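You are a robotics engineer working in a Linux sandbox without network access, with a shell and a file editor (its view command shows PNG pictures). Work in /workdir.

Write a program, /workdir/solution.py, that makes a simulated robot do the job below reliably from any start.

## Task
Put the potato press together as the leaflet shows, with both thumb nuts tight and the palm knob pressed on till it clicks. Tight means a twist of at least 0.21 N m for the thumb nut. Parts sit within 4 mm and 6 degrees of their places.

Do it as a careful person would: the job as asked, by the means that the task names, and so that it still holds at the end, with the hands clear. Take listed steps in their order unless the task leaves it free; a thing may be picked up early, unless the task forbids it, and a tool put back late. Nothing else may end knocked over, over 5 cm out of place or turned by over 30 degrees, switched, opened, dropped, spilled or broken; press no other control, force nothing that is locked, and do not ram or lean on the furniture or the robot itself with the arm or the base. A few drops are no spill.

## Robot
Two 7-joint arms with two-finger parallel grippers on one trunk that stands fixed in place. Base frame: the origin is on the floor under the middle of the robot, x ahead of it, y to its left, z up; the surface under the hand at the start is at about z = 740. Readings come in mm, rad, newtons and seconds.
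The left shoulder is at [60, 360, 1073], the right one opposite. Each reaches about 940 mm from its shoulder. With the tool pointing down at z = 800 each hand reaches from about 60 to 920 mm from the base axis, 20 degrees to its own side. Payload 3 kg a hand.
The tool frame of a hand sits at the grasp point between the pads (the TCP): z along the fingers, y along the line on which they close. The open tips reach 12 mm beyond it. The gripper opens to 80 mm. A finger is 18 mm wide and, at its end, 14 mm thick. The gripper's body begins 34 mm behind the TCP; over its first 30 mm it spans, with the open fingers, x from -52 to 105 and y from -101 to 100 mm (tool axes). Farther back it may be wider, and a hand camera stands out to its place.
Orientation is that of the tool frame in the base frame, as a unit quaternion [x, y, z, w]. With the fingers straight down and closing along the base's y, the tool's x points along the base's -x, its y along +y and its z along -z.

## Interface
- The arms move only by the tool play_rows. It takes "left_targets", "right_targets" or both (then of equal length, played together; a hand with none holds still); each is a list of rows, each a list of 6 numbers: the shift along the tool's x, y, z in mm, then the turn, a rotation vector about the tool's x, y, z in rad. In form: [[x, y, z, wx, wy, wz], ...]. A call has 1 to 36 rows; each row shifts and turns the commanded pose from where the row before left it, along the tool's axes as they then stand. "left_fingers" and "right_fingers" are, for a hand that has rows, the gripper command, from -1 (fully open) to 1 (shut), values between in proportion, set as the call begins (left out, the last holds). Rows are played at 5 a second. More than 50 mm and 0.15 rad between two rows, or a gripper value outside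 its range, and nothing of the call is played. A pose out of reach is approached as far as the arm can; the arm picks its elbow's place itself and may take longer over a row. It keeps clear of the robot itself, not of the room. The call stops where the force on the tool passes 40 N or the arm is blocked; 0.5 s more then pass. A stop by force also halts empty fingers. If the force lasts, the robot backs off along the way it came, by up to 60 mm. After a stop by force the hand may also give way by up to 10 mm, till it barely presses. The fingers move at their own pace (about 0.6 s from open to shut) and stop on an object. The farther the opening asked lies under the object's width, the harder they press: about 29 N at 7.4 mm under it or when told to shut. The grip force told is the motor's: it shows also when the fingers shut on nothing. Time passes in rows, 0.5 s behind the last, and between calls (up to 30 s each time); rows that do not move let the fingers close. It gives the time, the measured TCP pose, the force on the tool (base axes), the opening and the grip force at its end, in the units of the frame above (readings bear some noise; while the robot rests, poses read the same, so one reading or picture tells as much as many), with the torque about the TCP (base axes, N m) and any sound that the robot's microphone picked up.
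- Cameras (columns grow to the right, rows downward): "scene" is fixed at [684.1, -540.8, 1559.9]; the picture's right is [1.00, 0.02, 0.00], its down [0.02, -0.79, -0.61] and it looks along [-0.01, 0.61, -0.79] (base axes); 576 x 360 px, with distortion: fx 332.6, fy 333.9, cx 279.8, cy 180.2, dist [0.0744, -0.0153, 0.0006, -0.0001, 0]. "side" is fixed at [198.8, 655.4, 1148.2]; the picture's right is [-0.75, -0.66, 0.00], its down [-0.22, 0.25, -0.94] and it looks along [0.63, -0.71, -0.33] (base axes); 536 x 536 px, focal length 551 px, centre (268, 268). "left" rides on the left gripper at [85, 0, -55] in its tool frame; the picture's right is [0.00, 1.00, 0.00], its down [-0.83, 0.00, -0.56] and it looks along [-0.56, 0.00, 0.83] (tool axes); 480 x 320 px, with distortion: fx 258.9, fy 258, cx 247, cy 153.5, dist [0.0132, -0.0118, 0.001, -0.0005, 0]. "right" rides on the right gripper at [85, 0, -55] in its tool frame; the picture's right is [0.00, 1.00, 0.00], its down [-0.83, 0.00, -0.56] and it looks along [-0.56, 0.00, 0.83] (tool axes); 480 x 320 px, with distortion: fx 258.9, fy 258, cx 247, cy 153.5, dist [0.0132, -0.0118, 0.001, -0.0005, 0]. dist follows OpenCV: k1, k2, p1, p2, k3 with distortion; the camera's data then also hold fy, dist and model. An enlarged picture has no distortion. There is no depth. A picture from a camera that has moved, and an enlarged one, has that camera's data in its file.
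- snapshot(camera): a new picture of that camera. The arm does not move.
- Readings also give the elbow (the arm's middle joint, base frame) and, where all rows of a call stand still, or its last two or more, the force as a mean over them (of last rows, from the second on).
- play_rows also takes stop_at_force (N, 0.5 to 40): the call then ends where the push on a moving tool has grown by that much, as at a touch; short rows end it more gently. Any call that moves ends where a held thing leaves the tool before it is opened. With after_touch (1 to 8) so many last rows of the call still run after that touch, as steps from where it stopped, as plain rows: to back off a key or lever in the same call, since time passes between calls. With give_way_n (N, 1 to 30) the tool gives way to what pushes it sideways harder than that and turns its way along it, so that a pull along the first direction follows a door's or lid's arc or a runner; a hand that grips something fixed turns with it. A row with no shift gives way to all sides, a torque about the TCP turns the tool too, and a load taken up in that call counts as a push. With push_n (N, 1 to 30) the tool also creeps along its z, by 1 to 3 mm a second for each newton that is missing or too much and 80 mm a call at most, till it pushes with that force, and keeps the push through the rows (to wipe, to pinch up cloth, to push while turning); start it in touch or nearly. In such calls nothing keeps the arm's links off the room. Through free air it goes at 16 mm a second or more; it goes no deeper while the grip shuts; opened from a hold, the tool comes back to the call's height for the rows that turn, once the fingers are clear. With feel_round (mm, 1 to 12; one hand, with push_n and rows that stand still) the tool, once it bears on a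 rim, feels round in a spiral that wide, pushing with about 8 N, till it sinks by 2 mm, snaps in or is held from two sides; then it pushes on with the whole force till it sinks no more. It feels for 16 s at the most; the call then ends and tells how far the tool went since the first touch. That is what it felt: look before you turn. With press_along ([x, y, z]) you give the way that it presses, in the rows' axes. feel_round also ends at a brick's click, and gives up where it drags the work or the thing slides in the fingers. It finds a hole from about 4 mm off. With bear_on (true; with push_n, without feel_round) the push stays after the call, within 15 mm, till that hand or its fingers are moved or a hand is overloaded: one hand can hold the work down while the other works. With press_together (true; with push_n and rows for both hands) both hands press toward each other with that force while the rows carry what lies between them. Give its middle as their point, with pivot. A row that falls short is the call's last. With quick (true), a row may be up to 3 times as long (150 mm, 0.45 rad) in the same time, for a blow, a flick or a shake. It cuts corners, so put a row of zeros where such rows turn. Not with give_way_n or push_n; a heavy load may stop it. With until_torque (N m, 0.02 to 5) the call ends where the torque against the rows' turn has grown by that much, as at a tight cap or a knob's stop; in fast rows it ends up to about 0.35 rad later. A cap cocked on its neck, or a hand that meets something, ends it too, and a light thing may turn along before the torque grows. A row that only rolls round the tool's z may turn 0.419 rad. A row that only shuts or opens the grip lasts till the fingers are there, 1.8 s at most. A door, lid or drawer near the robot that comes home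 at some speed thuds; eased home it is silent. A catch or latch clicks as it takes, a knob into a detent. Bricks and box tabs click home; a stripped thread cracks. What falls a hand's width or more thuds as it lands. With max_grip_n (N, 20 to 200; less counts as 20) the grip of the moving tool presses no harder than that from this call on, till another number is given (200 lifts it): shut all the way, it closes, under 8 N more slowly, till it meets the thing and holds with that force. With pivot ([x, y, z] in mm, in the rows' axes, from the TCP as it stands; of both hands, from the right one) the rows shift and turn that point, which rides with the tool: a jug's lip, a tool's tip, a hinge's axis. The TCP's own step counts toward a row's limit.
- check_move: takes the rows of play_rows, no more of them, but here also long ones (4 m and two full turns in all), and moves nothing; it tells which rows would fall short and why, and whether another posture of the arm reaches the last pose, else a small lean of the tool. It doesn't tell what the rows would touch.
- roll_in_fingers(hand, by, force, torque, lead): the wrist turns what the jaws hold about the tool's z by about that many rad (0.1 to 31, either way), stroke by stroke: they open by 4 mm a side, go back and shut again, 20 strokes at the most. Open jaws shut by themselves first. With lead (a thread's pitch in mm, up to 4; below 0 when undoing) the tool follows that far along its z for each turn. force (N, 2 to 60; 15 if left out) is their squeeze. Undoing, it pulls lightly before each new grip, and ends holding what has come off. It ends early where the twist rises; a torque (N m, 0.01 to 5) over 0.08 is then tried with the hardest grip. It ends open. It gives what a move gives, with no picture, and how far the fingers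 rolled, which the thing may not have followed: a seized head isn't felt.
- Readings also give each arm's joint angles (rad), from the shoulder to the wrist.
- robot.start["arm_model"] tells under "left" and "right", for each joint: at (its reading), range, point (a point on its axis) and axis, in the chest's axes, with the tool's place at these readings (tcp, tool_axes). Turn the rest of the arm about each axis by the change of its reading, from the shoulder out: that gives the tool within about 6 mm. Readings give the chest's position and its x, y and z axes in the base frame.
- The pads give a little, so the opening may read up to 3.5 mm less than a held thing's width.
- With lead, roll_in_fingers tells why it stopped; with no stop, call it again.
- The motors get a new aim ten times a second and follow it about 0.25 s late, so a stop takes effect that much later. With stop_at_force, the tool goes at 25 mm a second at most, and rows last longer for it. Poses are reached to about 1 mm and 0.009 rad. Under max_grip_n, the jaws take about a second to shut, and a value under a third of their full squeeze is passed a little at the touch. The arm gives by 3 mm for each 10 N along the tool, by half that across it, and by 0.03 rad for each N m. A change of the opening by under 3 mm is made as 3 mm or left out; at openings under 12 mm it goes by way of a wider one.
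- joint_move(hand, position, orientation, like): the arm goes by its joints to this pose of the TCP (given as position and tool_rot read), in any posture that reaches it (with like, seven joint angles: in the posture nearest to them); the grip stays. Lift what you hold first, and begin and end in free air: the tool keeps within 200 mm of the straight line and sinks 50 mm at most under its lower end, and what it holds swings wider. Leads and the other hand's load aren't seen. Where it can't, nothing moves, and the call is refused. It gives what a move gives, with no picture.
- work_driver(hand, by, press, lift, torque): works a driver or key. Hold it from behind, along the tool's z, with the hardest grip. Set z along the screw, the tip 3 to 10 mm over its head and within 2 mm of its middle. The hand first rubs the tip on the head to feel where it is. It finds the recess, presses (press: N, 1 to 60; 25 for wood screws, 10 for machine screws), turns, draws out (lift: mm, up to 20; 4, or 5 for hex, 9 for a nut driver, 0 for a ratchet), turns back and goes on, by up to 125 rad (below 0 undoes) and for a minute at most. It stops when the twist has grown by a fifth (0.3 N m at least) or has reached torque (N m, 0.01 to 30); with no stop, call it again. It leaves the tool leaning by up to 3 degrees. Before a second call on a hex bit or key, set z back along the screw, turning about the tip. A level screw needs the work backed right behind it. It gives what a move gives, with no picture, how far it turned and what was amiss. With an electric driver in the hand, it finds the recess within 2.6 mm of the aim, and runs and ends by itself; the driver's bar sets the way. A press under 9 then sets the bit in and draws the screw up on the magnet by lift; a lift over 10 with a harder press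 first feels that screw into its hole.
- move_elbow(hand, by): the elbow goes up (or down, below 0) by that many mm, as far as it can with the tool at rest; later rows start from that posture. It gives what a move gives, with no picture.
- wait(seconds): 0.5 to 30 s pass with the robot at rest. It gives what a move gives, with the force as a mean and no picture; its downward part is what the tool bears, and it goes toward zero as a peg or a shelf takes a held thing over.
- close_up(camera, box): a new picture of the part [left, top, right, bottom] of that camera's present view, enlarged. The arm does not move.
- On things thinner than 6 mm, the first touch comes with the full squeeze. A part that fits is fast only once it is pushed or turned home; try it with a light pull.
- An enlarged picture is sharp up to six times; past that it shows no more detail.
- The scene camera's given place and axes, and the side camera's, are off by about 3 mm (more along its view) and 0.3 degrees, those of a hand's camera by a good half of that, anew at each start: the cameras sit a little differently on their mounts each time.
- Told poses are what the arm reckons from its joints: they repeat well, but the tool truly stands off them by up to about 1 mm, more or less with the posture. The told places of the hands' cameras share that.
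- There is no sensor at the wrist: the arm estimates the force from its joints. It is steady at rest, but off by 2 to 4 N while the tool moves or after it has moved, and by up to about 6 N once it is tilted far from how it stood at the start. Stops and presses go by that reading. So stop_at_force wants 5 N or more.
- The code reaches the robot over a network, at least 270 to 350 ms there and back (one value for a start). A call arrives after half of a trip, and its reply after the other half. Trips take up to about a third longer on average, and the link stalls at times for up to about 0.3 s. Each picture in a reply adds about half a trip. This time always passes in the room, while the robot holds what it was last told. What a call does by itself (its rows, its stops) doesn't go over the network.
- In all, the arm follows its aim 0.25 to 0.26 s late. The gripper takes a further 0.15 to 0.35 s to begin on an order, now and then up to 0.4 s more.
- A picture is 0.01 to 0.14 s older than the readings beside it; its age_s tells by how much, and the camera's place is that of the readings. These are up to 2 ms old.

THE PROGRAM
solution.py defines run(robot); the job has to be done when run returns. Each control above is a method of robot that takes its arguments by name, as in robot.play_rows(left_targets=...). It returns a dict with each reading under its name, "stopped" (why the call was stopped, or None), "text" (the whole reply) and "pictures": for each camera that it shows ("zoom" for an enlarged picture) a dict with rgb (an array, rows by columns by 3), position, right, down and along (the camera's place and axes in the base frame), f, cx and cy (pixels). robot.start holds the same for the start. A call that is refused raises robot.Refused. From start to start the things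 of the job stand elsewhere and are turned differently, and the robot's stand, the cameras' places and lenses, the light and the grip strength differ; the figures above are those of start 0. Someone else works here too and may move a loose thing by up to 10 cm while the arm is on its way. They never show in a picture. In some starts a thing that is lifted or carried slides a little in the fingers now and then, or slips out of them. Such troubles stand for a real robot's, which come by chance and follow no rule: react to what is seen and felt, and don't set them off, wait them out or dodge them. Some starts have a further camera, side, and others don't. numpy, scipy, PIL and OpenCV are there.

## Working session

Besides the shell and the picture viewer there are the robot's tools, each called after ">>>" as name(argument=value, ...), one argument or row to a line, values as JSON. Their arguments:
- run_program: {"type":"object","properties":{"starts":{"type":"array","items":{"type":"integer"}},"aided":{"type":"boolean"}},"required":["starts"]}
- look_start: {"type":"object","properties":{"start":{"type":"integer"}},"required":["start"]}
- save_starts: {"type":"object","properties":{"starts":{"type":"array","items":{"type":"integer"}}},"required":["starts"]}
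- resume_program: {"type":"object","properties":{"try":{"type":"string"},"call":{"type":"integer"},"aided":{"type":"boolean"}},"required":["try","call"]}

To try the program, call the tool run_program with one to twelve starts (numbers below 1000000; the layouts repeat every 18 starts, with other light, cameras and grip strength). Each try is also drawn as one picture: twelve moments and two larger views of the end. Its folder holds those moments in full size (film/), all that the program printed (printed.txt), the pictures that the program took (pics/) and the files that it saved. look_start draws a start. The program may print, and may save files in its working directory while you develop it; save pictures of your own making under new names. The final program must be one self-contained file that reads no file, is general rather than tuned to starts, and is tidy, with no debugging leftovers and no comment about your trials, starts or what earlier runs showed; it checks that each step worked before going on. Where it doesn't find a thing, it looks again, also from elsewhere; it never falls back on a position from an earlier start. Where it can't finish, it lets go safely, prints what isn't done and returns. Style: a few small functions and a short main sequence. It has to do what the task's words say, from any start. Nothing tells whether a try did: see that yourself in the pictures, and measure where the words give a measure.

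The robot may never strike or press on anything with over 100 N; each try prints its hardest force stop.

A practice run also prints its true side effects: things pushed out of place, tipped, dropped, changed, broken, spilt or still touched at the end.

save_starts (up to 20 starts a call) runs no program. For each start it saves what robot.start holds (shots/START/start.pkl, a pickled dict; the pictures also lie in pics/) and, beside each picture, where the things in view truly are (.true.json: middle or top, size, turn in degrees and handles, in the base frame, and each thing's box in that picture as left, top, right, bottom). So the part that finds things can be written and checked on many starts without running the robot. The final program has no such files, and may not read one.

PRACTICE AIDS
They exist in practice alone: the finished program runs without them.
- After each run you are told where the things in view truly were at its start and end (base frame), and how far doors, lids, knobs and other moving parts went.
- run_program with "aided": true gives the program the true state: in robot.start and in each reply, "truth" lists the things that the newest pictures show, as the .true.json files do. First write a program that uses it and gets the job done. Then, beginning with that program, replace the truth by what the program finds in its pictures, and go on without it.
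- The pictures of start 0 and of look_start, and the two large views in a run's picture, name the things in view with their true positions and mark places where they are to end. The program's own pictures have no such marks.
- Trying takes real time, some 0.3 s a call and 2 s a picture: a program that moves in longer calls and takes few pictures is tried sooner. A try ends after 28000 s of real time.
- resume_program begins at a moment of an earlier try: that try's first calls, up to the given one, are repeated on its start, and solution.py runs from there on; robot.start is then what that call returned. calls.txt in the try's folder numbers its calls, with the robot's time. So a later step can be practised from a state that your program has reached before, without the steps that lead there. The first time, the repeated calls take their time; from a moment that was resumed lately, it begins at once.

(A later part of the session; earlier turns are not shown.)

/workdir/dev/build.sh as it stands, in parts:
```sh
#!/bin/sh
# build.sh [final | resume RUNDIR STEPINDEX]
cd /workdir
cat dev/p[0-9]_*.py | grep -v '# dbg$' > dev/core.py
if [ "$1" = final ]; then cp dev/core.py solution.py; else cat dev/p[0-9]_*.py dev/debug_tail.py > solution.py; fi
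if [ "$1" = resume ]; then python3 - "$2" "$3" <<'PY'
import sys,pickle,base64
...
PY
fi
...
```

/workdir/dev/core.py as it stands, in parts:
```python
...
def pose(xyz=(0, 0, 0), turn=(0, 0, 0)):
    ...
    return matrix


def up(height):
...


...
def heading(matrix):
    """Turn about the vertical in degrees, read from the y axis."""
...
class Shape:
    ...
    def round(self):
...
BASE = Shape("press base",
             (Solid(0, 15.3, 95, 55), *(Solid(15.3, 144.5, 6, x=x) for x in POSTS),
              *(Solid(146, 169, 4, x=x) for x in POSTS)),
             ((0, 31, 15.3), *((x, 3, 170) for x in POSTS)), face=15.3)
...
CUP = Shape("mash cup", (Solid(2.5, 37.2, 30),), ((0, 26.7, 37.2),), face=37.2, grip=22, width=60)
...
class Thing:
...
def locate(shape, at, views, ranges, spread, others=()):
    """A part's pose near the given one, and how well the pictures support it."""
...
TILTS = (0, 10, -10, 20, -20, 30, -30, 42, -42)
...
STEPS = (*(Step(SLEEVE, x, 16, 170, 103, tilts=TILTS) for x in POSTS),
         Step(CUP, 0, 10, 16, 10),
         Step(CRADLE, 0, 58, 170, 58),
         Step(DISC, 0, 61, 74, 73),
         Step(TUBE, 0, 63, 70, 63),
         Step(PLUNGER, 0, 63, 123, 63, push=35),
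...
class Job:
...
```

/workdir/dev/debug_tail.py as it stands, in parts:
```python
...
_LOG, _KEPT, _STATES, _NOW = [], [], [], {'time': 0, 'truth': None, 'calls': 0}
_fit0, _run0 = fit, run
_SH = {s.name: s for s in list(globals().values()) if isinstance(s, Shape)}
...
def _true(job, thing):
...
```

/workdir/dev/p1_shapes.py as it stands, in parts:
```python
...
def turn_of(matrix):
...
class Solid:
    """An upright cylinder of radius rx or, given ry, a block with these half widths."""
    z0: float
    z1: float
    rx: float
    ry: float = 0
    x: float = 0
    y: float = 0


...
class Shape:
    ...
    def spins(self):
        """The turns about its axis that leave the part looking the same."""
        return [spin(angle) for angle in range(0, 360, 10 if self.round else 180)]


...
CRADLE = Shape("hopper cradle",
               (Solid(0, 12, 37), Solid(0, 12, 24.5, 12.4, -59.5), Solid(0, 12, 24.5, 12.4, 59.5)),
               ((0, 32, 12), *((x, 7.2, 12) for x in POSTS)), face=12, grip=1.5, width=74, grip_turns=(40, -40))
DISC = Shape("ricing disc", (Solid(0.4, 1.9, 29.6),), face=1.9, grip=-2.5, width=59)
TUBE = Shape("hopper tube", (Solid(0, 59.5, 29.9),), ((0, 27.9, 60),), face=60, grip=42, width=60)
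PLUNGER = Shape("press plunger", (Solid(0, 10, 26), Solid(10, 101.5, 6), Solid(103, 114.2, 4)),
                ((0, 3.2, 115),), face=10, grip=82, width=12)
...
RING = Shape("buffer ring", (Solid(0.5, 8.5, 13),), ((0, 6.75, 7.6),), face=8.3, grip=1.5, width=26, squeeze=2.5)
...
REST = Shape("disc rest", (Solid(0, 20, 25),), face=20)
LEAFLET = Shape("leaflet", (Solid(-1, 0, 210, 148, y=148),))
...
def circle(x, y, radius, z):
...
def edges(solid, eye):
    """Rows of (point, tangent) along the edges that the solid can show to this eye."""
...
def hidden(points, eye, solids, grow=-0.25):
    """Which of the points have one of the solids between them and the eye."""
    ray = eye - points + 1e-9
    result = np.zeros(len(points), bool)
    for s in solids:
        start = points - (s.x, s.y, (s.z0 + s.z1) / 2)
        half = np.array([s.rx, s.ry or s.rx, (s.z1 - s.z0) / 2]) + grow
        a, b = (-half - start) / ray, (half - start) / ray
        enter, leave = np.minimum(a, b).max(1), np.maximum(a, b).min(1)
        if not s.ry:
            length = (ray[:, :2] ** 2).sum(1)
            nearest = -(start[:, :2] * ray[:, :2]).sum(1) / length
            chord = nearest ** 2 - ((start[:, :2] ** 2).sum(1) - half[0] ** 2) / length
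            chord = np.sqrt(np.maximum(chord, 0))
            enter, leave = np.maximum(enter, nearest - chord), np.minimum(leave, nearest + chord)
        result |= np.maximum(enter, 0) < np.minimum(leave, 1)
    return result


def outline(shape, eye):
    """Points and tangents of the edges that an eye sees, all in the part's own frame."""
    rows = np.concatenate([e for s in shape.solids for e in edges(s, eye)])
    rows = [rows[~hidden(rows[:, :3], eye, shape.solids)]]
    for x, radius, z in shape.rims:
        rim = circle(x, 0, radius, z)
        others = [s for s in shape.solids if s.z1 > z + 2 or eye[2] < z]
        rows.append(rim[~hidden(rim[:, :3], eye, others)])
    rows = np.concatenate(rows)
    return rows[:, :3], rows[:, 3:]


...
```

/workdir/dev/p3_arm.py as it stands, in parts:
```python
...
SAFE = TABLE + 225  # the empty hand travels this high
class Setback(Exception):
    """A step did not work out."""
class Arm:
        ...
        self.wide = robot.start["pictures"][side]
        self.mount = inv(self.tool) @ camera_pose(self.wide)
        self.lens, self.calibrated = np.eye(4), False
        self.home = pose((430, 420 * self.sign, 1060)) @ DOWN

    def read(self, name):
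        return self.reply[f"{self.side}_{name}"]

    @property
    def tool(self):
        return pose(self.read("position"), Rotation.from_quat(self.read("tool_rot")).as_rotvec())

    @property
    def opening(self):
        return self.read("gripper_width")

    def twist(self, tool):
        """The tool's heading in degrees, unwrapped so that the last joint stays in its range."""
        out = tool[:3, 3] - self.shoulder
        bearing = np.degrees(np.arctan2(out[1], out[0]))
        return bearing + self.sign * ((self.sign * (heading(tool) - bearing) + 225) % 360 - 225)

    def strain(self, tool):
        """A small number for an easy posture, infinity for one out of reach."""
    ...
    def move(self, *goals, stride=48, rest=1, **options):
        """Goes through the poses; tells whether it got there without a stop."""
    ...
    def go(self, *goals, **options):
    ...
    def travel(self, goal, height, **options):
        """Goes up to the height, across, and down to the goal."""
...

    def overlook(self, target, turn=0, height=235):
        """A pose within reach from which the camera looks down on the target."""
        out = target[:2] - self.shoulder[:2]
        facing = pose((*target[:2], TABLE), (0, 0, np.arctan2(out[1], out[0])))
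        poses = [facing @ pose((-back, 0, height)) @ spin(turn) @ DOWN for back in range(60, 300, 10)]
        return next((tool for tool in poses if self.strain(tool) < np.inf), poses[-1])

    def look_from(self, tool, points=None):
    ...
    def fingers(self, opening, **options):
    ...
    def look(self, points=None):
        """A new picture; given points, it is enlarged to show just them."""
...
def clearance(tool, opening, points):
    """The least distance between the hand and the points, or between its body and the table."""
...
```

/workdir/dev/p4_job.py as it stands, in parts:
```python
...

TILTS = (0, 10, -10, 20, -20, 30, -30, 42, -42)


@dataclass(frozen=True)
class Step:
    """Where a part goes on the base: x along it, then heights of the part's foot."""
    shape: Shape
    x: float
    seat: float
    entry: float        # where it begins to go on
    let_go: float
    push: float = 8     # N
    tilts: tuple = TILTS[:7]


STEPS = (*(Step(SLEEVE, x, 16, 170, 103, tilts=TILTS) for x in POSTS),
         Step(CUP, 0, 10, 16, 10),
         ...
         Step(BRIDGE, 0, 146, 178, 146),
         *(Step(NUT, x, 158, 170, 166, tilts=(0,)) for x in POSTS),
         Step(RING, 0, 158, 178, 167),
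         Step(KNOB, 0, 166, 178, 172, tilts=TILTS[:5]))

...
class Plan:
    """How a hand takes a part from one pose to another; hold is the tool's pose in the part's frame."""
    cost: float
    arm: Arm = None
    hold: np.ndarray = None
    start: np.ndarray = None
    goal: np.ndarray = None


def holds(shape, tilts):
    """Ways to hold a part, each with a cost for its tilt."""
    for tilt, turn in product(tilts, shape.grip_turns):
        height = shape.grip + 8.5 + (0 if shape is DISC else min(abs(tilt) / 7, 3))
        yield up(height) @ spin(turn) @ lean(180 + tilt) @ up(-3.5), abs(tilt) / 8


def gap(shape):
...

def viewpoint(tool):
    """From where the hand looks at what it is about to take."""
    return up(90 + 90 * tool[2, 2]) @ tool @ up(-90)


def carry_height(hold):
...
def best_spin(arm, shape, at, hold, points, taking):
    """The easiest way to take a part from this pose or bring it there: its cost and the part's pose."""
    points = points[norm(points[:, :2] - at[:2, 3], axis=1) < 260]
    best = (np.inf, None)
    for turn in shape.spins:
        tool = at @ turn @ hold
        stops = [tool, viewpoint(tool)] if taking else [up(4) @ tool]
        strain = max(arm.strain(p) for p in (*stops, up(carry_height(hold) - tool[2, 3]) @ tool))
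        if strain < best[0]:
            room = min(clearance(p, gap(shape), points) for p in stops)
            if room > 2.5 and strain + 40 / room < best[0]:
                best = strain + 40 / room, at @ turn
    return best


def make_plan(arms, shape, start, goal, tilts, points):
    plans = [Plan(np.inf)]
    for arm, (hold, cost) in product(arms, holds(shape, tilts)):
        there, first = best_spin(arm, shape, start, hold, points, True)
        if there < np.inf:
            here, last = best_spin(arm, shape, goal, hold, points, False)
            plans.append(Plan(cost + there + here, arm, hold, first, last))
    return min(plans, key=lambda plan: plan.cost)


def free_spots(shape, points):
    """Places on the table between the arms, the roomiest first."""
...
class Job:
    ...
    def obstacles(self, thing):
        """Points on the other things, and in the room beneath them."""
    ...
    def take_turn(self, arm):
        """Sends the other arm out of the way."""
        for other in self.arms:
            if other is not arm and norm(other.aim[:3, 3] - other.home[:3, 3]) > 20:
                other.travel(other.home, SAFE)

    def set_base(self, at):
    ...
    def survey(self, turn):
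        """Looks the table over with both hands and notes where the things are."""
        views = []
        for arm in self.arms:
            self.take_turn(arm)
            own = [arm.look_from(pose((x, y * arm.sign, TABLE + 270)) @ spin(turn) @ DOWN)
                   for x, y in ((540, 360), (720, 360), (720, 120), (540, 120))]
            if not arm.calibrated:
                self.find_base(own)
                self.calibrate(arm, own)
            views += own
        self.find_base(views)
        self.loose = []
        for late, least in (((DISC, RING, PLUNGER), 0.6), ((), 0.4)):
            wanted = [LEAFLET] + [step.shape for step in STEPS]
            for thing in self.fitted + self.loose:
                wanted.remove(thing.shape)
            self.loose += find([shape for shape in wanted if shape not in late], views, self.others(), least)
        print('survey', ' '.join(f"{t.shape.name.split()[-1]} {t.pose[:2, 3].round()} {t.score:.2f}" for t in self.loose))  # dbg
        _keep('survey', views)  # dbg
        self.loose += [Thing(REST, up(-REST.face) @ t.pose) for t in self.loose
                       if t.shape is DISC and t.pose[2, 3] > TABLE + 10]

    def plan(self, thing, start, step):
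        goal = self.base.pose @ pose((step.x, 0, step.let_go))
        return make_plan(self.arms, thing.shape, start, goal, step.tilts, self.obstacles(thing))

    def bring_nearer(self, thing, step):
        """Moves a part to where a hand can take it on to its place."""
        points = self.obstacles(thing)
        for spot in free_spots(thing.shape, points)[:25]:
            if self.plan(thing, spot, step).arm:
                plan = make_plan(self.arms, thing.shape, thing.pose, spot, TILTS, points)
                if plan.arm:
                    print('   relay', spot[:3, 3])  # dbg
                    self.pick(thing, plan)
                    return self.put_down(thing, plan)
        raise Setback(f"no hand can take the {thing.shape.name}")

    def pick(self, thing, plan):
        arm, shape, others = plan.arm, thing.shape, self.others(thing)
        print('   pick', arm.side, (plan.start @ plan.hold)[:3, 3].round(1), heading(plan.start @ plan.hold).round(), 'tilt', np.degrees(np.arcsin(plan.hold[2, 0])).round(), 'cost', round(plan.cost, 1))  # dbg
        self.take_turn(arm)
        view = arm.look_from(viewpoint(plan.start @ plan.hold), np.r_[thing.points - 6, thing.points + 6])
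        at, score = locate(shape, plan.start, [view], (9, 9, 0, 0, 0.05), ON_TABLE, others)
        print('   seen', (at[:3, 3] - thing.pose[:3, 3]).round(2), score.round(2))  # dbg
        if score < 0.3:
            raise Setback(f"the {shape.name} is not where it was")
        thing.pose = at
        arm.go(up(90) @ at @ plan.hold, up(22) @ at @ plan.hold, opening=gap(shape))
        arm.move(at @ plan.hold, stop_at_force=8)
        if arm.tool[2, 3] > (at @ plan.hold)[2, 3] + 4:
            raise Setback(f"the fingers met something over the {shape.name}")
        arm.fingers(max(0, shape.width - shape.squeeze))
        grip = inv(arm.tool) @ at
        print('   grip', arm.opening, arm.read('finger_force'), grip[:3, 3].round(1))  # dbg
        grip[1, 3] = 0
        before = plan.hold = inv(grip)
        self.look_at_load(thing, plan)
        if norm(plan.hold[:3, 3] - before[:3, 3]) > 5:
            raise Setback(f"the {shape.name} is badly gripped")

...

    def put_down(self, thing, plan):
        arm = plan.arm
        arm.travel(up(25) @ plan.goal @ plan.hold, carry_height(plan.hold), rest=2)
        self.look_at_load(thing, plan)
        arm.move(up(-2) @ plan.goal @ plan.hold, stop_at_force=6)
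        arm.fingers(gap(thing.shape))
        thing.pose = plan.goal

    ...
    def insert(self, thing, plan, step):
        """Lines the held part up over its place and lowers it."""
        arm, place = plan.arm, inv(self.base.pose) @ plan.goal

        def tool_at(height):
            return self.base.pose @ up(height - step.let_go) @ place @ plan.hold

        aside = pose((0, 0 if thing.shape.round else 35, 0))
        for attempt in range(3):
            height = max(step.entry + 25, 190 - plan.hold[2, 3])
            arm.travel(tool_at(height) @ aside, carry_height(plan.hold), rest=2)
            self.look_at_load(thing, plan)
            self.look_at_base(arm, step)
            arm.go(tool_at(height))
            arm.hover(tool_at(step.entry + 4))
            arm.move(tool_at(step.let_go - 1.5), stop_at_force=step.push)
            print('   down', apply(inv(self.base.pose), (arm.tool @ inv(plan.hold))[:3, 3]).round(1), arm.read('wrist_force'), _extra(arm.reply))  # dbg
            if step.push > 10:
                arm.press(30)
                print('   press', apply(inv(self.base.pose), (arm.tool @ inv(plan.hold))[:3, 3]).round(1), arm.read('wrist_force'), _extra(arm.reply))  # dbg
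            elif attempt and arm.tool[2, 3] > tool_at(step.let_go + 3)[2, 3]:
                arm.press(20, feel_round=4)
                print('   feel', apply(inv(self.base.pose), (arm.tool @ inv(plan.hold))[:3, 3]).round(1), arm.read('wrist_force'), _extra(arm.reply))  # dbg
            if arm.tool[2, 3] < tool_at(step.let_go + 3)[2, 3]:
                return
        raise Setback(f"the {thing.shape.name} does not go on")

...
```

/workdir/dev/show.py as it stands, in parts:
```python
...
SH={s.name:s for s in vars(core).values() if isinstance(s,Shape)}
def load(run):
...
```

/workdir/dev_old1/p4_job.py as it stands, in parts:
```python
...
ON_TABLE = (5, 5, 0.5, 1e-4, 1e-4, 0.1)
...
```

>>> run_program(
  starts=[39],
)

```text
start 39: the program ran to its end; ended at 63 s after 21 calls; force stops 1, the hardest at 43 N; side effects: none; picture: runs/013_start39/film.png
truly, at the start (base frame, mm): press base middle [765.0, -20.0, 825.0], turned -90.0 degrees; mash cup middle [748.0, 131.0, 759.0], turned 1.0 degrees; spacer sleeve middle [930.0, 253.0, 761.0], turned -4.0 degrees; spacer sleeve middle [573.0, 345.0, 761.0], turned 4.0 degrees; hopper cradle middle [636.0, -7.0, 746.0], turned -78.0 degrees; ricing disc middle [699.0, 263.0, 761.0], turned -84.0 degrees; hopper tube middle [587.0, 204.0, 770.0], turned -58.0 degrees; press plunger middle [770.0, -191.0, 797.0], turned -78.0 degrees; bridge bar middle [542.0, -2.0, 746.0], turned 93.0 degrees; buffer ring middle [699.0, -298.0, 744.0], turned -159.0 degrees; thumb nut middle [697.0, -166.0, 747.0], turned 99.0 degrees; thumb nut middle [788.0, -318.0, 747.0], turned 40.0 degrees; palm knob middle [546.0, -243.0, 752.0], turned 153.0 degrees; disc rest middle [699.0, 263.0,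 750.0], turned -84.0 degrees; rack rod middle [695.0, 413.0, 762.0], turned 0.0 degrees; rack rod middle [695.0, 446.0, 762.0], turned 0.0 degrees
truly, at the end (base frame, mm): press base middle [765.0, -20.0, 825.0], turned -90.0 degrees; mash cup middle [748.0, 131.0, 759.0], turned 1.0 degrees; spacer sleeve middle [930.0, 253.0, 761.0], turned -4.0 degrees; spacer sleeve middle [573.0, 345.0, 761.0], turned 4.0 degrees; hopper cradle middle [636.0, -7.0, 746.0], turned -78.0 degrees; ricing disc middle [699.0, 263.0, 761.0], turned -84.0 degrees; hopper tube middle [587.0, 204.0, 770.0], turned -58.0 degrees; press plunger middle [770.0, -191.0, 797.0], turned -78.0 degrees; bridge bar middle [542.0, -2.0, 746.0], turned 93.0 degrees; buffer ring middle [699.0, -298.0, 744.0], turned -159.0 degrees; thumb nut middle [697.0, -166.0, 747.0], turned 99.0 degrees; thumb nut middle [788.0, -318.0, 747.0], turned 40.0 degrees; palm knob middle [546.0, -243.0, 752.0], turned 153.0 degrees; rack rod middle [695.0, 413.0, 762.0], turned 0.0 degrees; rack rod middle [695.0, 446.0, 762.0], turned 0.0 degrees; rack rod middle [695.0, 479.0, 762.0], turned 0.0 degrees
57.  306. 1198.] 52.1
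   SHORT [ 699.  263. 1000.] [-4.8 -0.9  2.2] [ 0.01  -0.007  0.016]
16 False [704. 261. 999.] -11.0 [-0.99  1.    1.46  1.83 -1.13  1.18  0.59] [ 278.  541. 1235.] 55.5
17 True [ 751.   -0. 1000.] -30.0 [-0.2   1.15  1.28  1.17 -1.14  1.33  0.39] [ 368.  341. 1181.] 58.3
{'stopped': None, 'text': 'left hand would fall short: row 1, 2 (row 1: the arm is stretched; short by 70.0 mm and 0.052 rad; no clear posture reaches the last pose from here)', 'left hand would fall short': 'row 1, 2 (row 1: the arm is stretched; short by 70.0 mm and 0.052 rad; no clear posture reaches the last pose from here)'}
{'stopped': None, 'text': 'every row is in reach', 'every row is in reach': ''}
{'stopped': None, 'text': 'time: 62.7\nleft_position: [429.9, 420.4, 1060.4]\nleft_tool_rot: [-0.001, 1.0, -0.001, 0.0]\nleft_wrist_force: [-0.5, 0.4, -0.3]\nleft_ft_torque: [-0.09, -0.37, -0.11]\nleft_gripper_width: 80.1\nleft_finger_force: 0.1\nleft_joint angles: [-0.11, -0.525, -0.051, 2.618, -0.026, 1.049, -0.136]\nleft_elbow: [-27.0, 355.0, 1388.1]\nright_position: [520.0, -220.3, 1068.4]\nright_tool_rot: [-0.04, 0.999, 0.001, 0.019]\nright_wrist_force: [-0.8, -0.8, 2.0]\nright_ft_torque: [0.09, 0.0, 0.02]\nright_gripper_width: 80.1\nright_finger_force: 0.0\nright_joint angles: [0.19, -0.215, 0.101, 2.327, 0.016, 0.991, 0.202]\nright_elbow: [70.9, -349.1, 1399.0]\nchest position: [-0.1, 0.2, 1073.0]\nchest axes: [[1.0, 0.0002, 0.0001], [-0.0002, 1.0, -0.0001], [-0.0001, 0.0001, 1.0]]\nstops so far: 1, the hardest at 43 N', 'time': 62.7, 'left_position': [429.9, 420.4, 1060.4], 'left_tool_rot': [-0.001, 1.0, -0.001, 0.0], 'left_wrist_force': [-0.5, 0.4, -0.3], 'left_ft_torque': [-0.09, -0.37, -0.11], 'left_gripper_width': 80.1, 'left_finger_force': 0.1, 'left_joint angles': [-0.11, -0.525, -0.051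, 2.618, -0.026, 1.049, -0.136], 'left_elbow': [-27.0, 355.0, 1388.1], 'right_position': [520.0, -220.3, 1068.4], 'right_tool_rot': [-0.04, 0.999, 0.001, 0.019], 'right_wrist_force': [-0.8, -0.8, 2.0], 'right_ft_torque': [0.09, 0.0, 0.02], 'right_gripper_width': 80.1, 'right_finger_force': 0.0, 'right_joint angles': [0.19, -0.215, 0.101, 2.327, 0.016, 0.991, 0.202], 'right_elbow': [70.9, -349.1, 1399.0], 'chest position': [-0.1, 0.2, 1073.0], 'chest axes': [[1.0, 0.0002, 0.0001], [-0.0002, 1.0, -0.0001], [-0.0001, 0.0001, 1.0]], 'stops so far': '1, the hardest at 43 N'}
reset [ 430.  420. 1060.] 0.0 [-0.11 -0.52 -0.05  2.62 -0.03  1.05 -0.14] [ -27.  355. 1388.] 62.7
```

```bash
cd /workdir; head -24 runs/013_start39/printed.txt | cut -c1-200
```

```text
start [ 579.  217. 1036.] -0.0 [ 0.16  0.01  0.11  2.15 -0.    0.98  0.27] [ 142.  338. 1388.] 0.0
0 True [ 540.  360. 1010.] -0.0 [ 0.03 -0.13 -0.03  2.38 -0.    0.88  0.  ] [ 102.  361. 1397.] 1.9
1 True [ 720.  360. 1010.] -0.0 [ 0.03  0.39 -0.03  1.69  0.01  1.05 -0.01] [ 257.  357. 1334.] 4.1
2 True [ 720.  120. 1010.] -0.0 [ 0.3   0.53  0.07  1.48 -0.04  1.13  0.37] [ 280.  287. 1304.] 6.7
3 True [ 540.  120. 1011.] -0.0 [ 0.34  0.04  0.12  2.19 -0.01  0.91  0.47] [ 144.  319. 1386.] 9.0
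4 True [700.   0. 990.] -110.0 [ 0.28  0.69  0.32  1.3  -0.22  1.19 -1.3 ] [ 304.  261. 1266.] 14.0
5 True [700.   0. 990.] -30.0 [ 0.44  0.67  0.1   1.3  -0.06  1.18  0.02] [ 292.  241. 1270.] 18.0
6 True [700.   0. 990.] 50.0 [ 0.6   0.68 -0.12  1.29  0.09  1.18  1.34] [ 282.  222. 1269.] 22.0
7 True [ 572.  345. 1001.] -20.0 [ 0.53 -0.15 -0.48  2.61  0.44  0.19 -0.72] [ 100.  380. 1396.] 26.9
8 True [ 740.  -90. 1000.] -50.0 [ 0.77  0.72 -0.27  1.38  0.55  0.61 -0.64] [ 267.  188. 1258.] 30.9
9 True [701. -50. 990.] -30.0 [ 0.83  0.84 -0.44  1.08  0.34  1.29 -0.1 ] [ 277.  173. 1229.] 33.9
10 True [ 899.  254. 1000.] -40.0 [ 0.2   0.81 -0.16  1.23  0.9   0.64 -1.18] [ 343.  317. 1231.] 37.3
11 True [ 740.   50. 1000.] -30.0 [ 0.7   0.5  -0.23  1.83  0.87  0.13 -0.81] [ 242.  230. 1311.] 40.1
12 True [700.  60. 991.] -30.0 [ 0.87  0.64 -0.56  1.46  0.35  1.15 -0.27] [ 252.  202. 1285.] 42.8
13 True [ 748.  130. 1000.] -60.0 [ 0.68  0.68 -0.5   1.33  0.33  1.21 -0.9 ] [ 284.  231. 1272.] 45.0
   SHORT [ 600. -160. 1000.] [18.3 35.9  3.1] [ 0.068 -0.002 -0.011]
14 False [ 622. -126.  997.] -59.0 [ 0.03  1.19  1.36  1.13 -1.07  1.55  0.07] [ 358.  272. 1175.] 50.3
15 False [ 603.  -86. 1001.] -49.0 [-0.09  1.11  1.36  1.3  -1.01  1.58  0.29] [ 357.  306. 1198.] 52.1
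   SHORT [ 699.  263. 1000.] [-4.8 -0.9  2.2] [ 0.01  -0.007  0.016]
16 False [704. 261. 999.] -11.0 [-0.99  1.    1.46  1.83 -1.13  1.18  0.59] [ 278.  541. 1235.] 55.5
17 True [ 751.   -0. 1000.] -30.0 [-0.2   1.15  1.28  1.17 -1.14  1.33  0.39] [ 368.  341. 1181.] 58.3
{'stopped': None, 'text': 'left hand would fall short: row 1, 2 (row 1: the arm is stretched; short by 70.0 mm and 0.052 rad; no clear posture reaches the last pose from here)', 'left hand would fall 
{'stopped': None, 'text': 'every row is in reach', 'every row is in reach': ''}
{'stopped': None, 'text': 'time: 62.7\nleft_position: [429.9, 420.4, 1060.4]\nleft_tool_rot: [-0.001, 1.0, -0.001, 0.0]\nleft_wrist_force: [-0.5, 0.4, -0.3]\nleft_ft_torque: [-0.09, -0.37, -0.11]\nlef
```

```bash
cd /workdir; cat > dev/st.py <<'E'
import sys,time; sys.path.insert(0,'/workdir/dev')
from show import *
class Fake:
    def __init__(s,n): s.start=pickle.load(open(f'/workdir/shots/{n%18}/start.pkl','rb'))
def state(run,k=-1):
    d=glob.glob(f'/workdir/runs/{run}*')[0]
    s=pickle.load(open(d+'/states.pkl','rb'))[k]
    job=Job(Fake(int(d.split('start')[-1].split('_')[0])))
    job.base=Thing(BASE,s['base']); job.fitted=[Thing(SH[n],p,q) for n,p,q in s['fitted']]; job.loose=[Thing(SH[n],p) for n,p in s['loose']]
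    return job
E
python3 - <<'E'
import sys; sys.path.insert(0,'/workdir/dev')
from st import *
job=state('012_start36')
cup=next(t for t in job.loose if t.shape is CUP)
pts=job.obstacles(cup); arm=job.arms[1]
for hold,c in holds(CUP,TILTS):
    out=[]
    for turn in CUP.spins:
        tool=cup.pose@turn@hold
        st=[arm.strain(p) for p in (tool,viewpoint(tool),up(carry_height(hold)-tool[2,3])@tool)]
        if max(st)<np.inf: out.append((round(heading(tool)),round(max(st),1),round(clearance(tool,74,pts)),round(clearance(viewpoint(tool),74,pts))))
    print(np.degrees(np.arcsin(hold[2,0])).round(),out)
sp=free_spots(CUP,pts)
print([(s[:2,3].tolist(), job.plan(cup,s,STEPS[2]).cost.__round__(1)) for s in sp[:25]])
E
```

```text
-0.0 []
10.0 []
-10.0 []
20.0 []
-20.0 []
30.0 [(170, np.float64(5.5), 0, 30), (-180, np.float64(5.3), 0, 24), (-170, np.float64(5.3), 0, 15), (-160, np.float64(5.5), 0, 7)]
-30.0 [(0, np.float64(3.2), 0, 24), (10, np.float64(3.6), 0, 15), (20, np.float64(4.2), 0, 7), (-30, np.float64(3.3), 1, 30), (-20, np.float64(3.0), 0, 30), (-10, np.float64(3.0), 0, 30)]
42.0 [(170, np.float64(4.4), 0, 30), (-180, np.float64(4.2), 0, 30), (-170, np.float64(4.1), 0, 25), (-160, np.float64(4.3), 0, 15), (-150, np.float64(4.8), 0, 5)]
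-42.0 [(0, np.float64(2.1), -3, 30), (10, np.float64(2.5), -3, 25), (20, np.float64(3.0), -3, 15), (30, np.float64(3.9), -3, 5), (-50, np.float64(3.9), -3, 30), (-40, np.float64(2.9), -3, 30), (-30, np.float64(2.1), -3, 27), (-20, np.float64(1.8), -3, 27), (-10, np.float64(1.9), -3, 28)]
[([640.0, -180.0], np.float64(7.6)), ([660.0, -180.0], np.float64(7.6)), ([660.0, -200.0], np.float64(7.6)), ([640.0, -160.0], np.float64(7.5)), ([680.0, -180.0], np.float64(7.6)), ([620.0, -180.0], np.float64(8.0)), ([680.0, -200.0], np.float64(7.6)), ([540.0, -60.0], np.float64(7.8)), ([560.0, -60.0], np.float64(7.9)), ([660.0, -160.0], np.float64(7.6)), ([600.0, 140.0], np.float64(7.8)), ([640.0, -200.0], np.float64(7.6)), ([620.0, -160.0], np.float64(8.0)), ([580.0, -60.0], np.float64(9.3)), ([540.0, -200.0], np.float64(8.2)), ([580.0, 180.0], np.float64(7.9)), ([600.0, 120.0], np.float64(8.9)), ([620.0, -140.0], np.float64(8.0)), ([680.0, -160.0], np.float64(7.6)), ([640.0, -140.0], np.float64(8.0)), ([600.0, -180.0], np.float64(8.4)), ([600.0, 160.0], np.float64(7.9)), ([580.0, 200.0], np.float64(9.4)), ([700.0, -160.0], np.float64(8.4)), ([620.0, -200.0], np.float64(7.6))]
```

```bash
cd /workdir; python3 dev/show.py 012_start40 28 29 30 24 25 26
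```

```text
(no output)
```

View /workdir/pics/a.png

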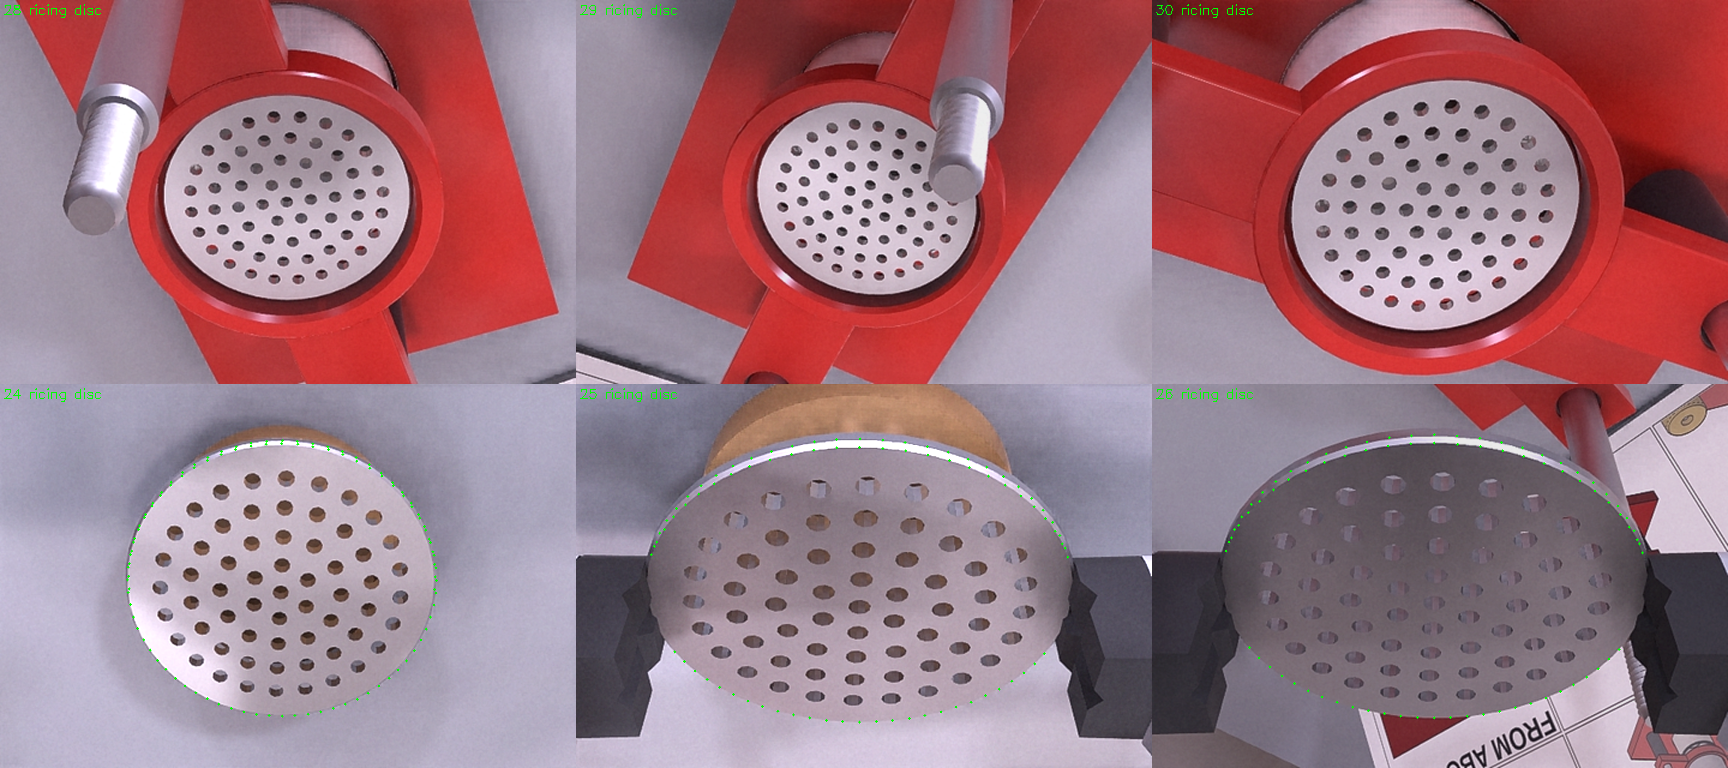

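```bash
cd /workdir; cp -r dev dev_old2 2>/dev/null; python3 - <<'E'
import re
def sub(path, a, b, n=1):
    s=open(path).read(); assert s.count(a)>=1, (path,a); open(path,'w').write(s.replace(a,b) if n==0 else s.replace(a,b,n))
p='dev/p1_shapes.py'
sub(p,'''    y: float = 0

''','''    y: float = 0
    bore: float = 0

''')
sub(p,'''            enter, leave = np.maximum(enter, nearest - chord), np.minimum(leave, nearest + chord)
        result |= np.maximum(enter, 0) < np.minimum(leave, 1)
''','''            enter, leave = np.maximum(enter, nearest - chord), np.minimum(leave, nearest + chord)
        enter, leave = np.maximum(enter, 0), np.minimum(leave, 1)
        widest = np.maximum(*(norm(start[:, :2] + share[:, None] * ray[:, :2], axis=1) for share in (enter, leave)))
        result |= (enter < leave) & (widest >= s.bore)
''')
sub(p,'''    rows = np.concatenate([e for s in shape.solids for e in edges(s, eye)])
    rows = [rows[~hidden(rows[:, :3], eye, shape.solids)]]
    for x, radius, z in shape.rims:
        rim = circle(x, 0, radius, z)
        others = [s for s in shape.solids if s.z1 > z + 2 or eye[2] < z]
        rows.append(rim[~hidden(rim[:, :3], eye, others)])
''','''    rows = np.concatenate([e for s in shape.solids for e in edges(s, eye)])
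    rows = [rows[~hidden(rows[:, :3], eye, shape.solids)]]
    for x, radius, z in shape.rims:
        rim = circle(x, 0, radius, z)
        rows.append(rim[~hidden(rim[:, :3] + 3 * eye / norm(eye), eye, shape.solids)])
''')
sub(p,'(Solid(0, 12, 37), Solid','(Solid(0, 12, 37, bore=31), Solid')
sub(p,'(Solid(0, 59.5, 29.9),)','(Solid(0, 59.5, 29.9, bore=28),)')
sub(p,'range(0, 360, 10 if self.round else 180)','range(0, 360, 5 if self.round else 180)')
sub(p,'''    @property
    def spins(self):''','''    @property
    def height(self):
        return max(s.z1 for s in self.solids)

    @property
    def spins(self):''')

p='dev/p3_arm.py'
sub(p,'''    def overlook(self''','''    def park(self):
        """Goes out of the way, into a posture with the elbow up and every joint well inside its range."""
        self.move(up(max(1, SAFE + 45 - self.aim[2, 3])) @ self.aim)
        self.reply = self.robot.joint_move(hand=self.side, position=self.home[:3, 3].tolist(),
                                           orientation=[0, 1, 0, 0], like=[0, -0.4, 0, 2.5, 0, 1, 0])
        self.aim = self.tool

    def overlook(self''')
p='dev/p4_job.py'
sub(p,'TILTS = (0, 10, -10, 20, -20, 30, -30, 42, -42)\n\n\n','')
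sub(p,'''    push: float = 8     # N
    tilts: tuple = TILTS[:7]
''','''    slack: float = 3    # how far short of that it may stop
    push: float = 8     # N
    tilt: float = 36    # how far the hand may lean
''')
sub(p,'170, 103, tilts=TILTS)','170, 100, slack=36, tilt=48)')
sub(p,'166, tilts=(0,))','166, tilt=0)')
sub(p,'172, tilts=TILTS[:5]))','172, tilt=18))')
sub(p,'''def holds(shape, tilts):
    """Ways to hold a part, each with a cost for its tilt."""
    for tilt, turn in product(tilts, shape.grip_turns):''','''def holds(shape, most):
    """Ways to hold a part, each with a cost for its tilt."""
    for tilt, turn in product(range(-most, most + 1, 6), shape.grip_turns):''')
sub(p,'''def viewpoint(tool):
    """From where the hand looks at what it is about to take."""
    return up(90 + 90 * tool[2, 2]) @ tool @ up(-90)
''','''def poised(shape, tool):
    """The tool's pose with the finger tips just over the part."""
    return up(shape.height - shape.grip + 10) @ tool
''')
sub(p,'[tool, viewpoint(tool)] if taking','[tool] if taking')
sub(p,'def make_plan(arms, shape, start, goal, tilts, points):','def make_plan(arms, shape, start, goal, tilt, points):')
sub(p,'holds(shape, tilts)):\n        there','holds(shape, tilt)):\n        there')
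sub(p,'step.tilts','step.tilt'); sub(p,'spot, TILTS, points','spot, 48, points')
sub(p,'''        """Sends the other arm out of the way."""
        for other in self.arms:
            if other is not arm and norm(other.aim[:3, 3] - other.home[:3, 3]) > 20:
                other.travel(other.home, SAFE)
''','''        """Sends the other arm out of the way, and lets this one unwind if its elbow has swung out."""
        for each in self.arms:
            if (abs(each.read("joint angles")[2]) > 0.5 if each is arm
                    else norm(each.aim[:3, 3] - each.home[:3, 3]) > 20):
                each.park()
''')
sub(p,'''((DISC, RING, PLUNGER), 0.6), ((), 0.4)):
            wanted = [LEAFLET] + ''','''((DISC, REST, RING, PLUNGER), 0.6), ((), 0.4)):
            wanted = [LEAFLET, REST] + ''')
s=open(p).read()
a=s.index('        view = arm.look_from(viewpoint('); b=s.index('    def put_down')
s=s[:a]+'''        view = arm.look_from(poised(shape, plan.start @ plan.hold), np.r_[thing.points - 6, thing.points + 6])
        at, score = locate(shape, plan.start, [view], (9, 9, 0, 0, 0.05), ON_TABLE, others)
        print('   seen', (at[:3, 3] - thing.pose[:3, 3]).round(2), score.round(2), np.round(arm.read('joint angles'), 1))  # dbg
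        if score < 0.4:
            raise Setback(f"the {shape.name} is not where it was")
        thing.pose = at
        arm.go(poised(shape, at @ plan.hold), opening=gap(shape), rest=2)
        arm.move(at @ plan.hold, stop_at_force=8)
        if arm.tool[2, 3] > (at @ plan.hold)[2, 3] + 4:
            raise Setback(f"the fingers met something over the {shape.name}")
        arm.fingers(max(0, shape.width - shape.squeeze))
        grip = inv(arm.tool) @ at
        grip[1, 3] = 0
        view = self.show_load(thing, arm, inv(grip))
        at, score = locate(shape, view.tool @ grip, [view], (2, 2, 0, 0, 0), (2, 2, 0.2, 1e-4, 1e-4, 0.02))
        plan.hold = inv(at) @ view.tool
        plan.bias = inv(self.measure_load(shape, at, view)[0]) @ at
        print('   grip', arm.opening, arm.read('finger_force'), (inv(view.tool @ grip) @ at)[:3, 3].round(2), score.round(2), 'bias', plan.bias[:3, 3].round(1), np.degrees(turn_of(plan.bias)).round(1))  # dbg
        if score < 0.3:
            raise Setback(f"the {shape.name} is badly gripped")

    def show_load(self, thing, arm, hold):
        if abs(arm.opening - thing.shape.width + 1.5) > 3.5:
            raise Setback(f"the {thing.shape.name} is not in the hand")
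        thing.pose = arm.tool @ inv(hold)
        return arm.look(np.r_[thing.points - 3, thing.points + 3])

    def measure_load(self, shape, expected, view):
        across = np.abs((inv(expected) @ view.tool)[:3, 1])
        spread = (*(2 - across), 0.02, 0.02, 1e-4 if shape.round else 0.03)
        return locate(shape, expected, [view], (*(5 - 3.5 * across), 0.08, 0), spread)

    def look_at_load(self, thing, plan):
        """Checks that the part is in the hand, and measures how it has moved there since it was gripped."""
        view = self.show_load(thing, plan.arm, plan.hold)
        expected = view.tool @ inv(plan.hold)
        at, score = self.measure_load(thing.shape, expected, view)
        thing.pose = at @ plan.bias
        moved = inv(expected) @ thing.pose  # dbg
        print('   held', moved[:3, 3].round(2), np.degrees(turn_of(moved)).round(1), score.round(2), plan.arm.opening, _true(self, thing))  # dbg
        if score < 0.25:
            raise Setback(f"the {thing.shape.name} has shifted in the hand")
        plan.hold = inv(thing.pose) @ view.tool

'''+s[b:]
s=s.replace('''    goal: np.ndarray = None

''','''    goal: np.ndarray = None
    bias: np.ndarray = None     # what the picture of the held part gets wrong

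''')
s=s.replace('step.let_go + 3)','step.let_go + step.slack)')
open(p,'w').write(s)
E
cat dev/det.py; sed -i 's/^            _NOW\[.calls.\] += 1/&\n            if "left_joint angles" in r: _Q.append((name, _NOW["calls"], r["time"], r["left_position"], r["right_position"], r["left_joint angles"], r["right_joint angles"]))/; s/^_fit0, _run0 = fit, run/_Q = []\n&/; s/^    print(. . \* 3000)/    _pickle.dump(_Q, open("q.pkl", "wb"))\n&/' dev/debug_tail.py; dev/build.sh; (python3 dev/plans.py 0 1 2 3 4 5 6 7 8 > /tmp/a & python3 dev/plans.py 9 10 11 12 13 14 15 16 17 > /tmp/b; wait); cat /tmp/a /tmp/b
```

```text
import sys,time; sys.path.insert(0,'/workdir/dev')
from sv import *
for n in map(int,sys.argv[1:]):
    d=survey(n); T=truth(n); t0=time.time()
    for side in d:
        base=find([BASE],d[side][:4],[],0.4)[0]
        base.pose,lens=fit(BASE,base.pose,d[side],ON_TABLE,lens=True,reaches=(8,6,4,3,2,2,1.5))
    vs=d['left']+d['right']
    want=[LEAFLET,SLEEVE,SLEEVE,CUP,CRADLE,DISC,TUBE,PLUNGER,BRIDGE,NUT,NUT,RING,KNOB]
    got=find([w for w in want if w not in (DISC,RING,PLUNGER)],vs,[base],0.6)
    for g in got: want.remove(g.shape)
    got+=find(want,vs,[base]+got,0.4)
    pickle.dump([(t.shape.name,t.pose) for t in [base]+got],open(f'/workdir/dev/layout{n}.pkl','wb'))
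    print(n,len(got),' '.join(f"{g.shape.name.split()[-1]} {g.score*100:.0f}/"+(f"{min(norm(g.pose[:2,3]-t['centre'][:2]) for t in T if t['name']==g.shape.name):.0f}" if g.shape is not LEAFLET else f"{g.pose[:2,3].round()}") for g in got),f'{time.time()-t0:.0f}s')
0  sle:l-24/10 sle:l-6/7 cup:RELAY(l-30/13)r-0/7 cra:r-0/9 dis:l-0/13 tub:l-12/7 plu:l-12/5 bar:r-12/7 nut:r-0/4 nut:l-0/5 rin:r-6/6 kno:r-6/4 38s
1  sle:l-24/8 sle:l-6/7 cup:l-6/16 cra:l-0/11 dis:r-6/13 tub:l-12/7 plu:r-12/4 bar:r-12/6 nut:r-0/4 nut:RELAY(r-6/5)l-0/5 rin:r-12/6 kno:r-6/4 46s
2  sle:r-0/5 sle:l-12/7 cup:RELAY(l-0/3)r-0/7 cra:r-0/9 dis:l-12/18 tub:l-12/9 plu:l-24/7 bar:r-0/6 nut:r-0/4 nut:RELAY(r-0/3)l-0/7 rin:r-6/5 kno:r-6/4 46s
3  sle:l-24/8 sle:l-42/19 cup:l-6/17 cra:r-0/10 dis:l-6/15 tub:r-12/6 plu:r-12/5 bar:r-0/8 nut:r-0/4 nut:RELAY(r-0/3)l-0/6 rin:r-12/6 kno:r-12/5 34s
4  sle:l-6/7 sle:l-0/6 cup:l-0/6 cra:l-0/5 dis:l-0/11 tub:l-0/3 plu:l-0/3 bar:l30/16 nut:RELAY(r-0/3)l-0/5 nut:r-0/4 rin:r-6/5 kno:l-0/3 49s
5  sle:l-30/9 sle:l-42/20 cup:r-0/10 cra:r-0/8 dis:l-6/17 tub:l-12/8 plu:l-24/6 bar:r-0/8 nut:r-0/4 nut:RELAY(r-0/3)l-0/7 rin:r-12/7 kno:r-6/4 28s
6  sle:l-24/9 sle:l-6/6 cup:l-6/17 cra:r-0/8 dis:l-0/14 tub:l-12/7 plu:r-12/5 bar:r-0/8 nut:r-0/5 nut:RELAY(r-0/3)l-0/5 rin:r-12/6 kno:r-12/5 34s
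7  sle:l-12/6 sle:l-0/6 cup:l-0/6 cra:l-0/7 dis:l-0/11 tub:l-12/6 plu:l-6/4 bar:l-0/6 nut:r-0/7 nut:l-0/7 rin:r-18/7 kno:l-6/4 34s
8  sle:r-18/8 sle:l-6/6 cup:l-6/17 cra:r-0/8 dis:r-6/15 tub:l-18/8 plu:l-18/5 bar:r-12/7 nut:r-0/4 nut:RELAY(r-0/3)l-0/6 rin:r-6/5 kno:l-18/5 32s
9  sle:r-0/6 sle:l-6/9 cup:l-0/6 cra:r-0/5 dis:l-0/12 tub:l-6/4 plu:l-6/4 bar:r-0/6 nut:r-0/4 nut:r-0/6 rin:r-6/6 kno:r-0/3 33s
10  sle:r-0/6 sle:l-6/7 cup:l-0/9 cra:r-0/7 dis:l-0/14 tub:l-6/7 plu:r-12/5 bar:r-12/8 nut:r-0/4 nut:RELAY(r-24/23)l-0/5 rin:r-12/6 kno:r-12/5 39s
11  sle:r-6/7 sle:l-0/6 cup:l-0/7 cra:r-0/10 dis:l-0/11 tub:l-6/5 plu:l-6/4 bar:l-0/7 nut:r-0/5 nut:RELAY(r-0/3)l-0/4 rin:r-12/6 kno:r-12/5 46s
12  sle:r-6/6 sle:l-6/6 cup:l-6/17 cra:r-0/7 dis:l-6/15 tub:l-24/17 plu:l-18/5 bar:r-6/8 nut:r-0/4 nut:RELAY(r-0/4)l-0/6 rin:r-6/6 kno:r-12/5 36s
13  sle:l-24/8 sle:l-6/7 cup:l-6/18 cra:r-0/8 dis:l-6/15 tub:l-12/7 plu:r-12/5 bar:r-12/8 nut:r-0/5 nut:RELAY(r-0/3)l-0/6 rin:r-12/6 kno:r-12/5 41s
14  sle:r-6/6 sle:l-6/7 cup:l-6/21 cra:r-0/9 dis:l-0/15 tub:l-12/7 plu:l-18/5 bar:r-0/8 nut:r-0/5 nut:RELAY(r-0/3)l-0/5 rin:r-12/6 kno:r-12/5 40s
15  sle:r-0/6 sle:l-0/5 cup:l-0/8 cra:r-6/15 dis:l-0/12 tub:l-6/5 plu:l-12/4 bar:r-6/7 nut:r-0/4 nut:RELAY(r-0/3)l-0/4 rin:r-6/5 kno:r-6/4 45s
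16  sle:r-6/7 sle:l-0/7 cup:l-0/8 cra:l-0/8 dis:l-0/13 tub:l-6/5 plu:l-12/4 bar:r-6/7 nut:r-0/4 nut:l-0/7 rin:r-6/5 kno:r-6/5 42s
17  sle:l-24/8 sle:l-6/7 cup:l-0/9 cra:l-0/11 dis:l-0/14 tub:l-12/6 plu:l-12/5 bar:r-12/7 nut:r-0/4 nut:RELAY(r-12/5)l-0/5 rin:r-6/5 kno:r-6/4 36s
```

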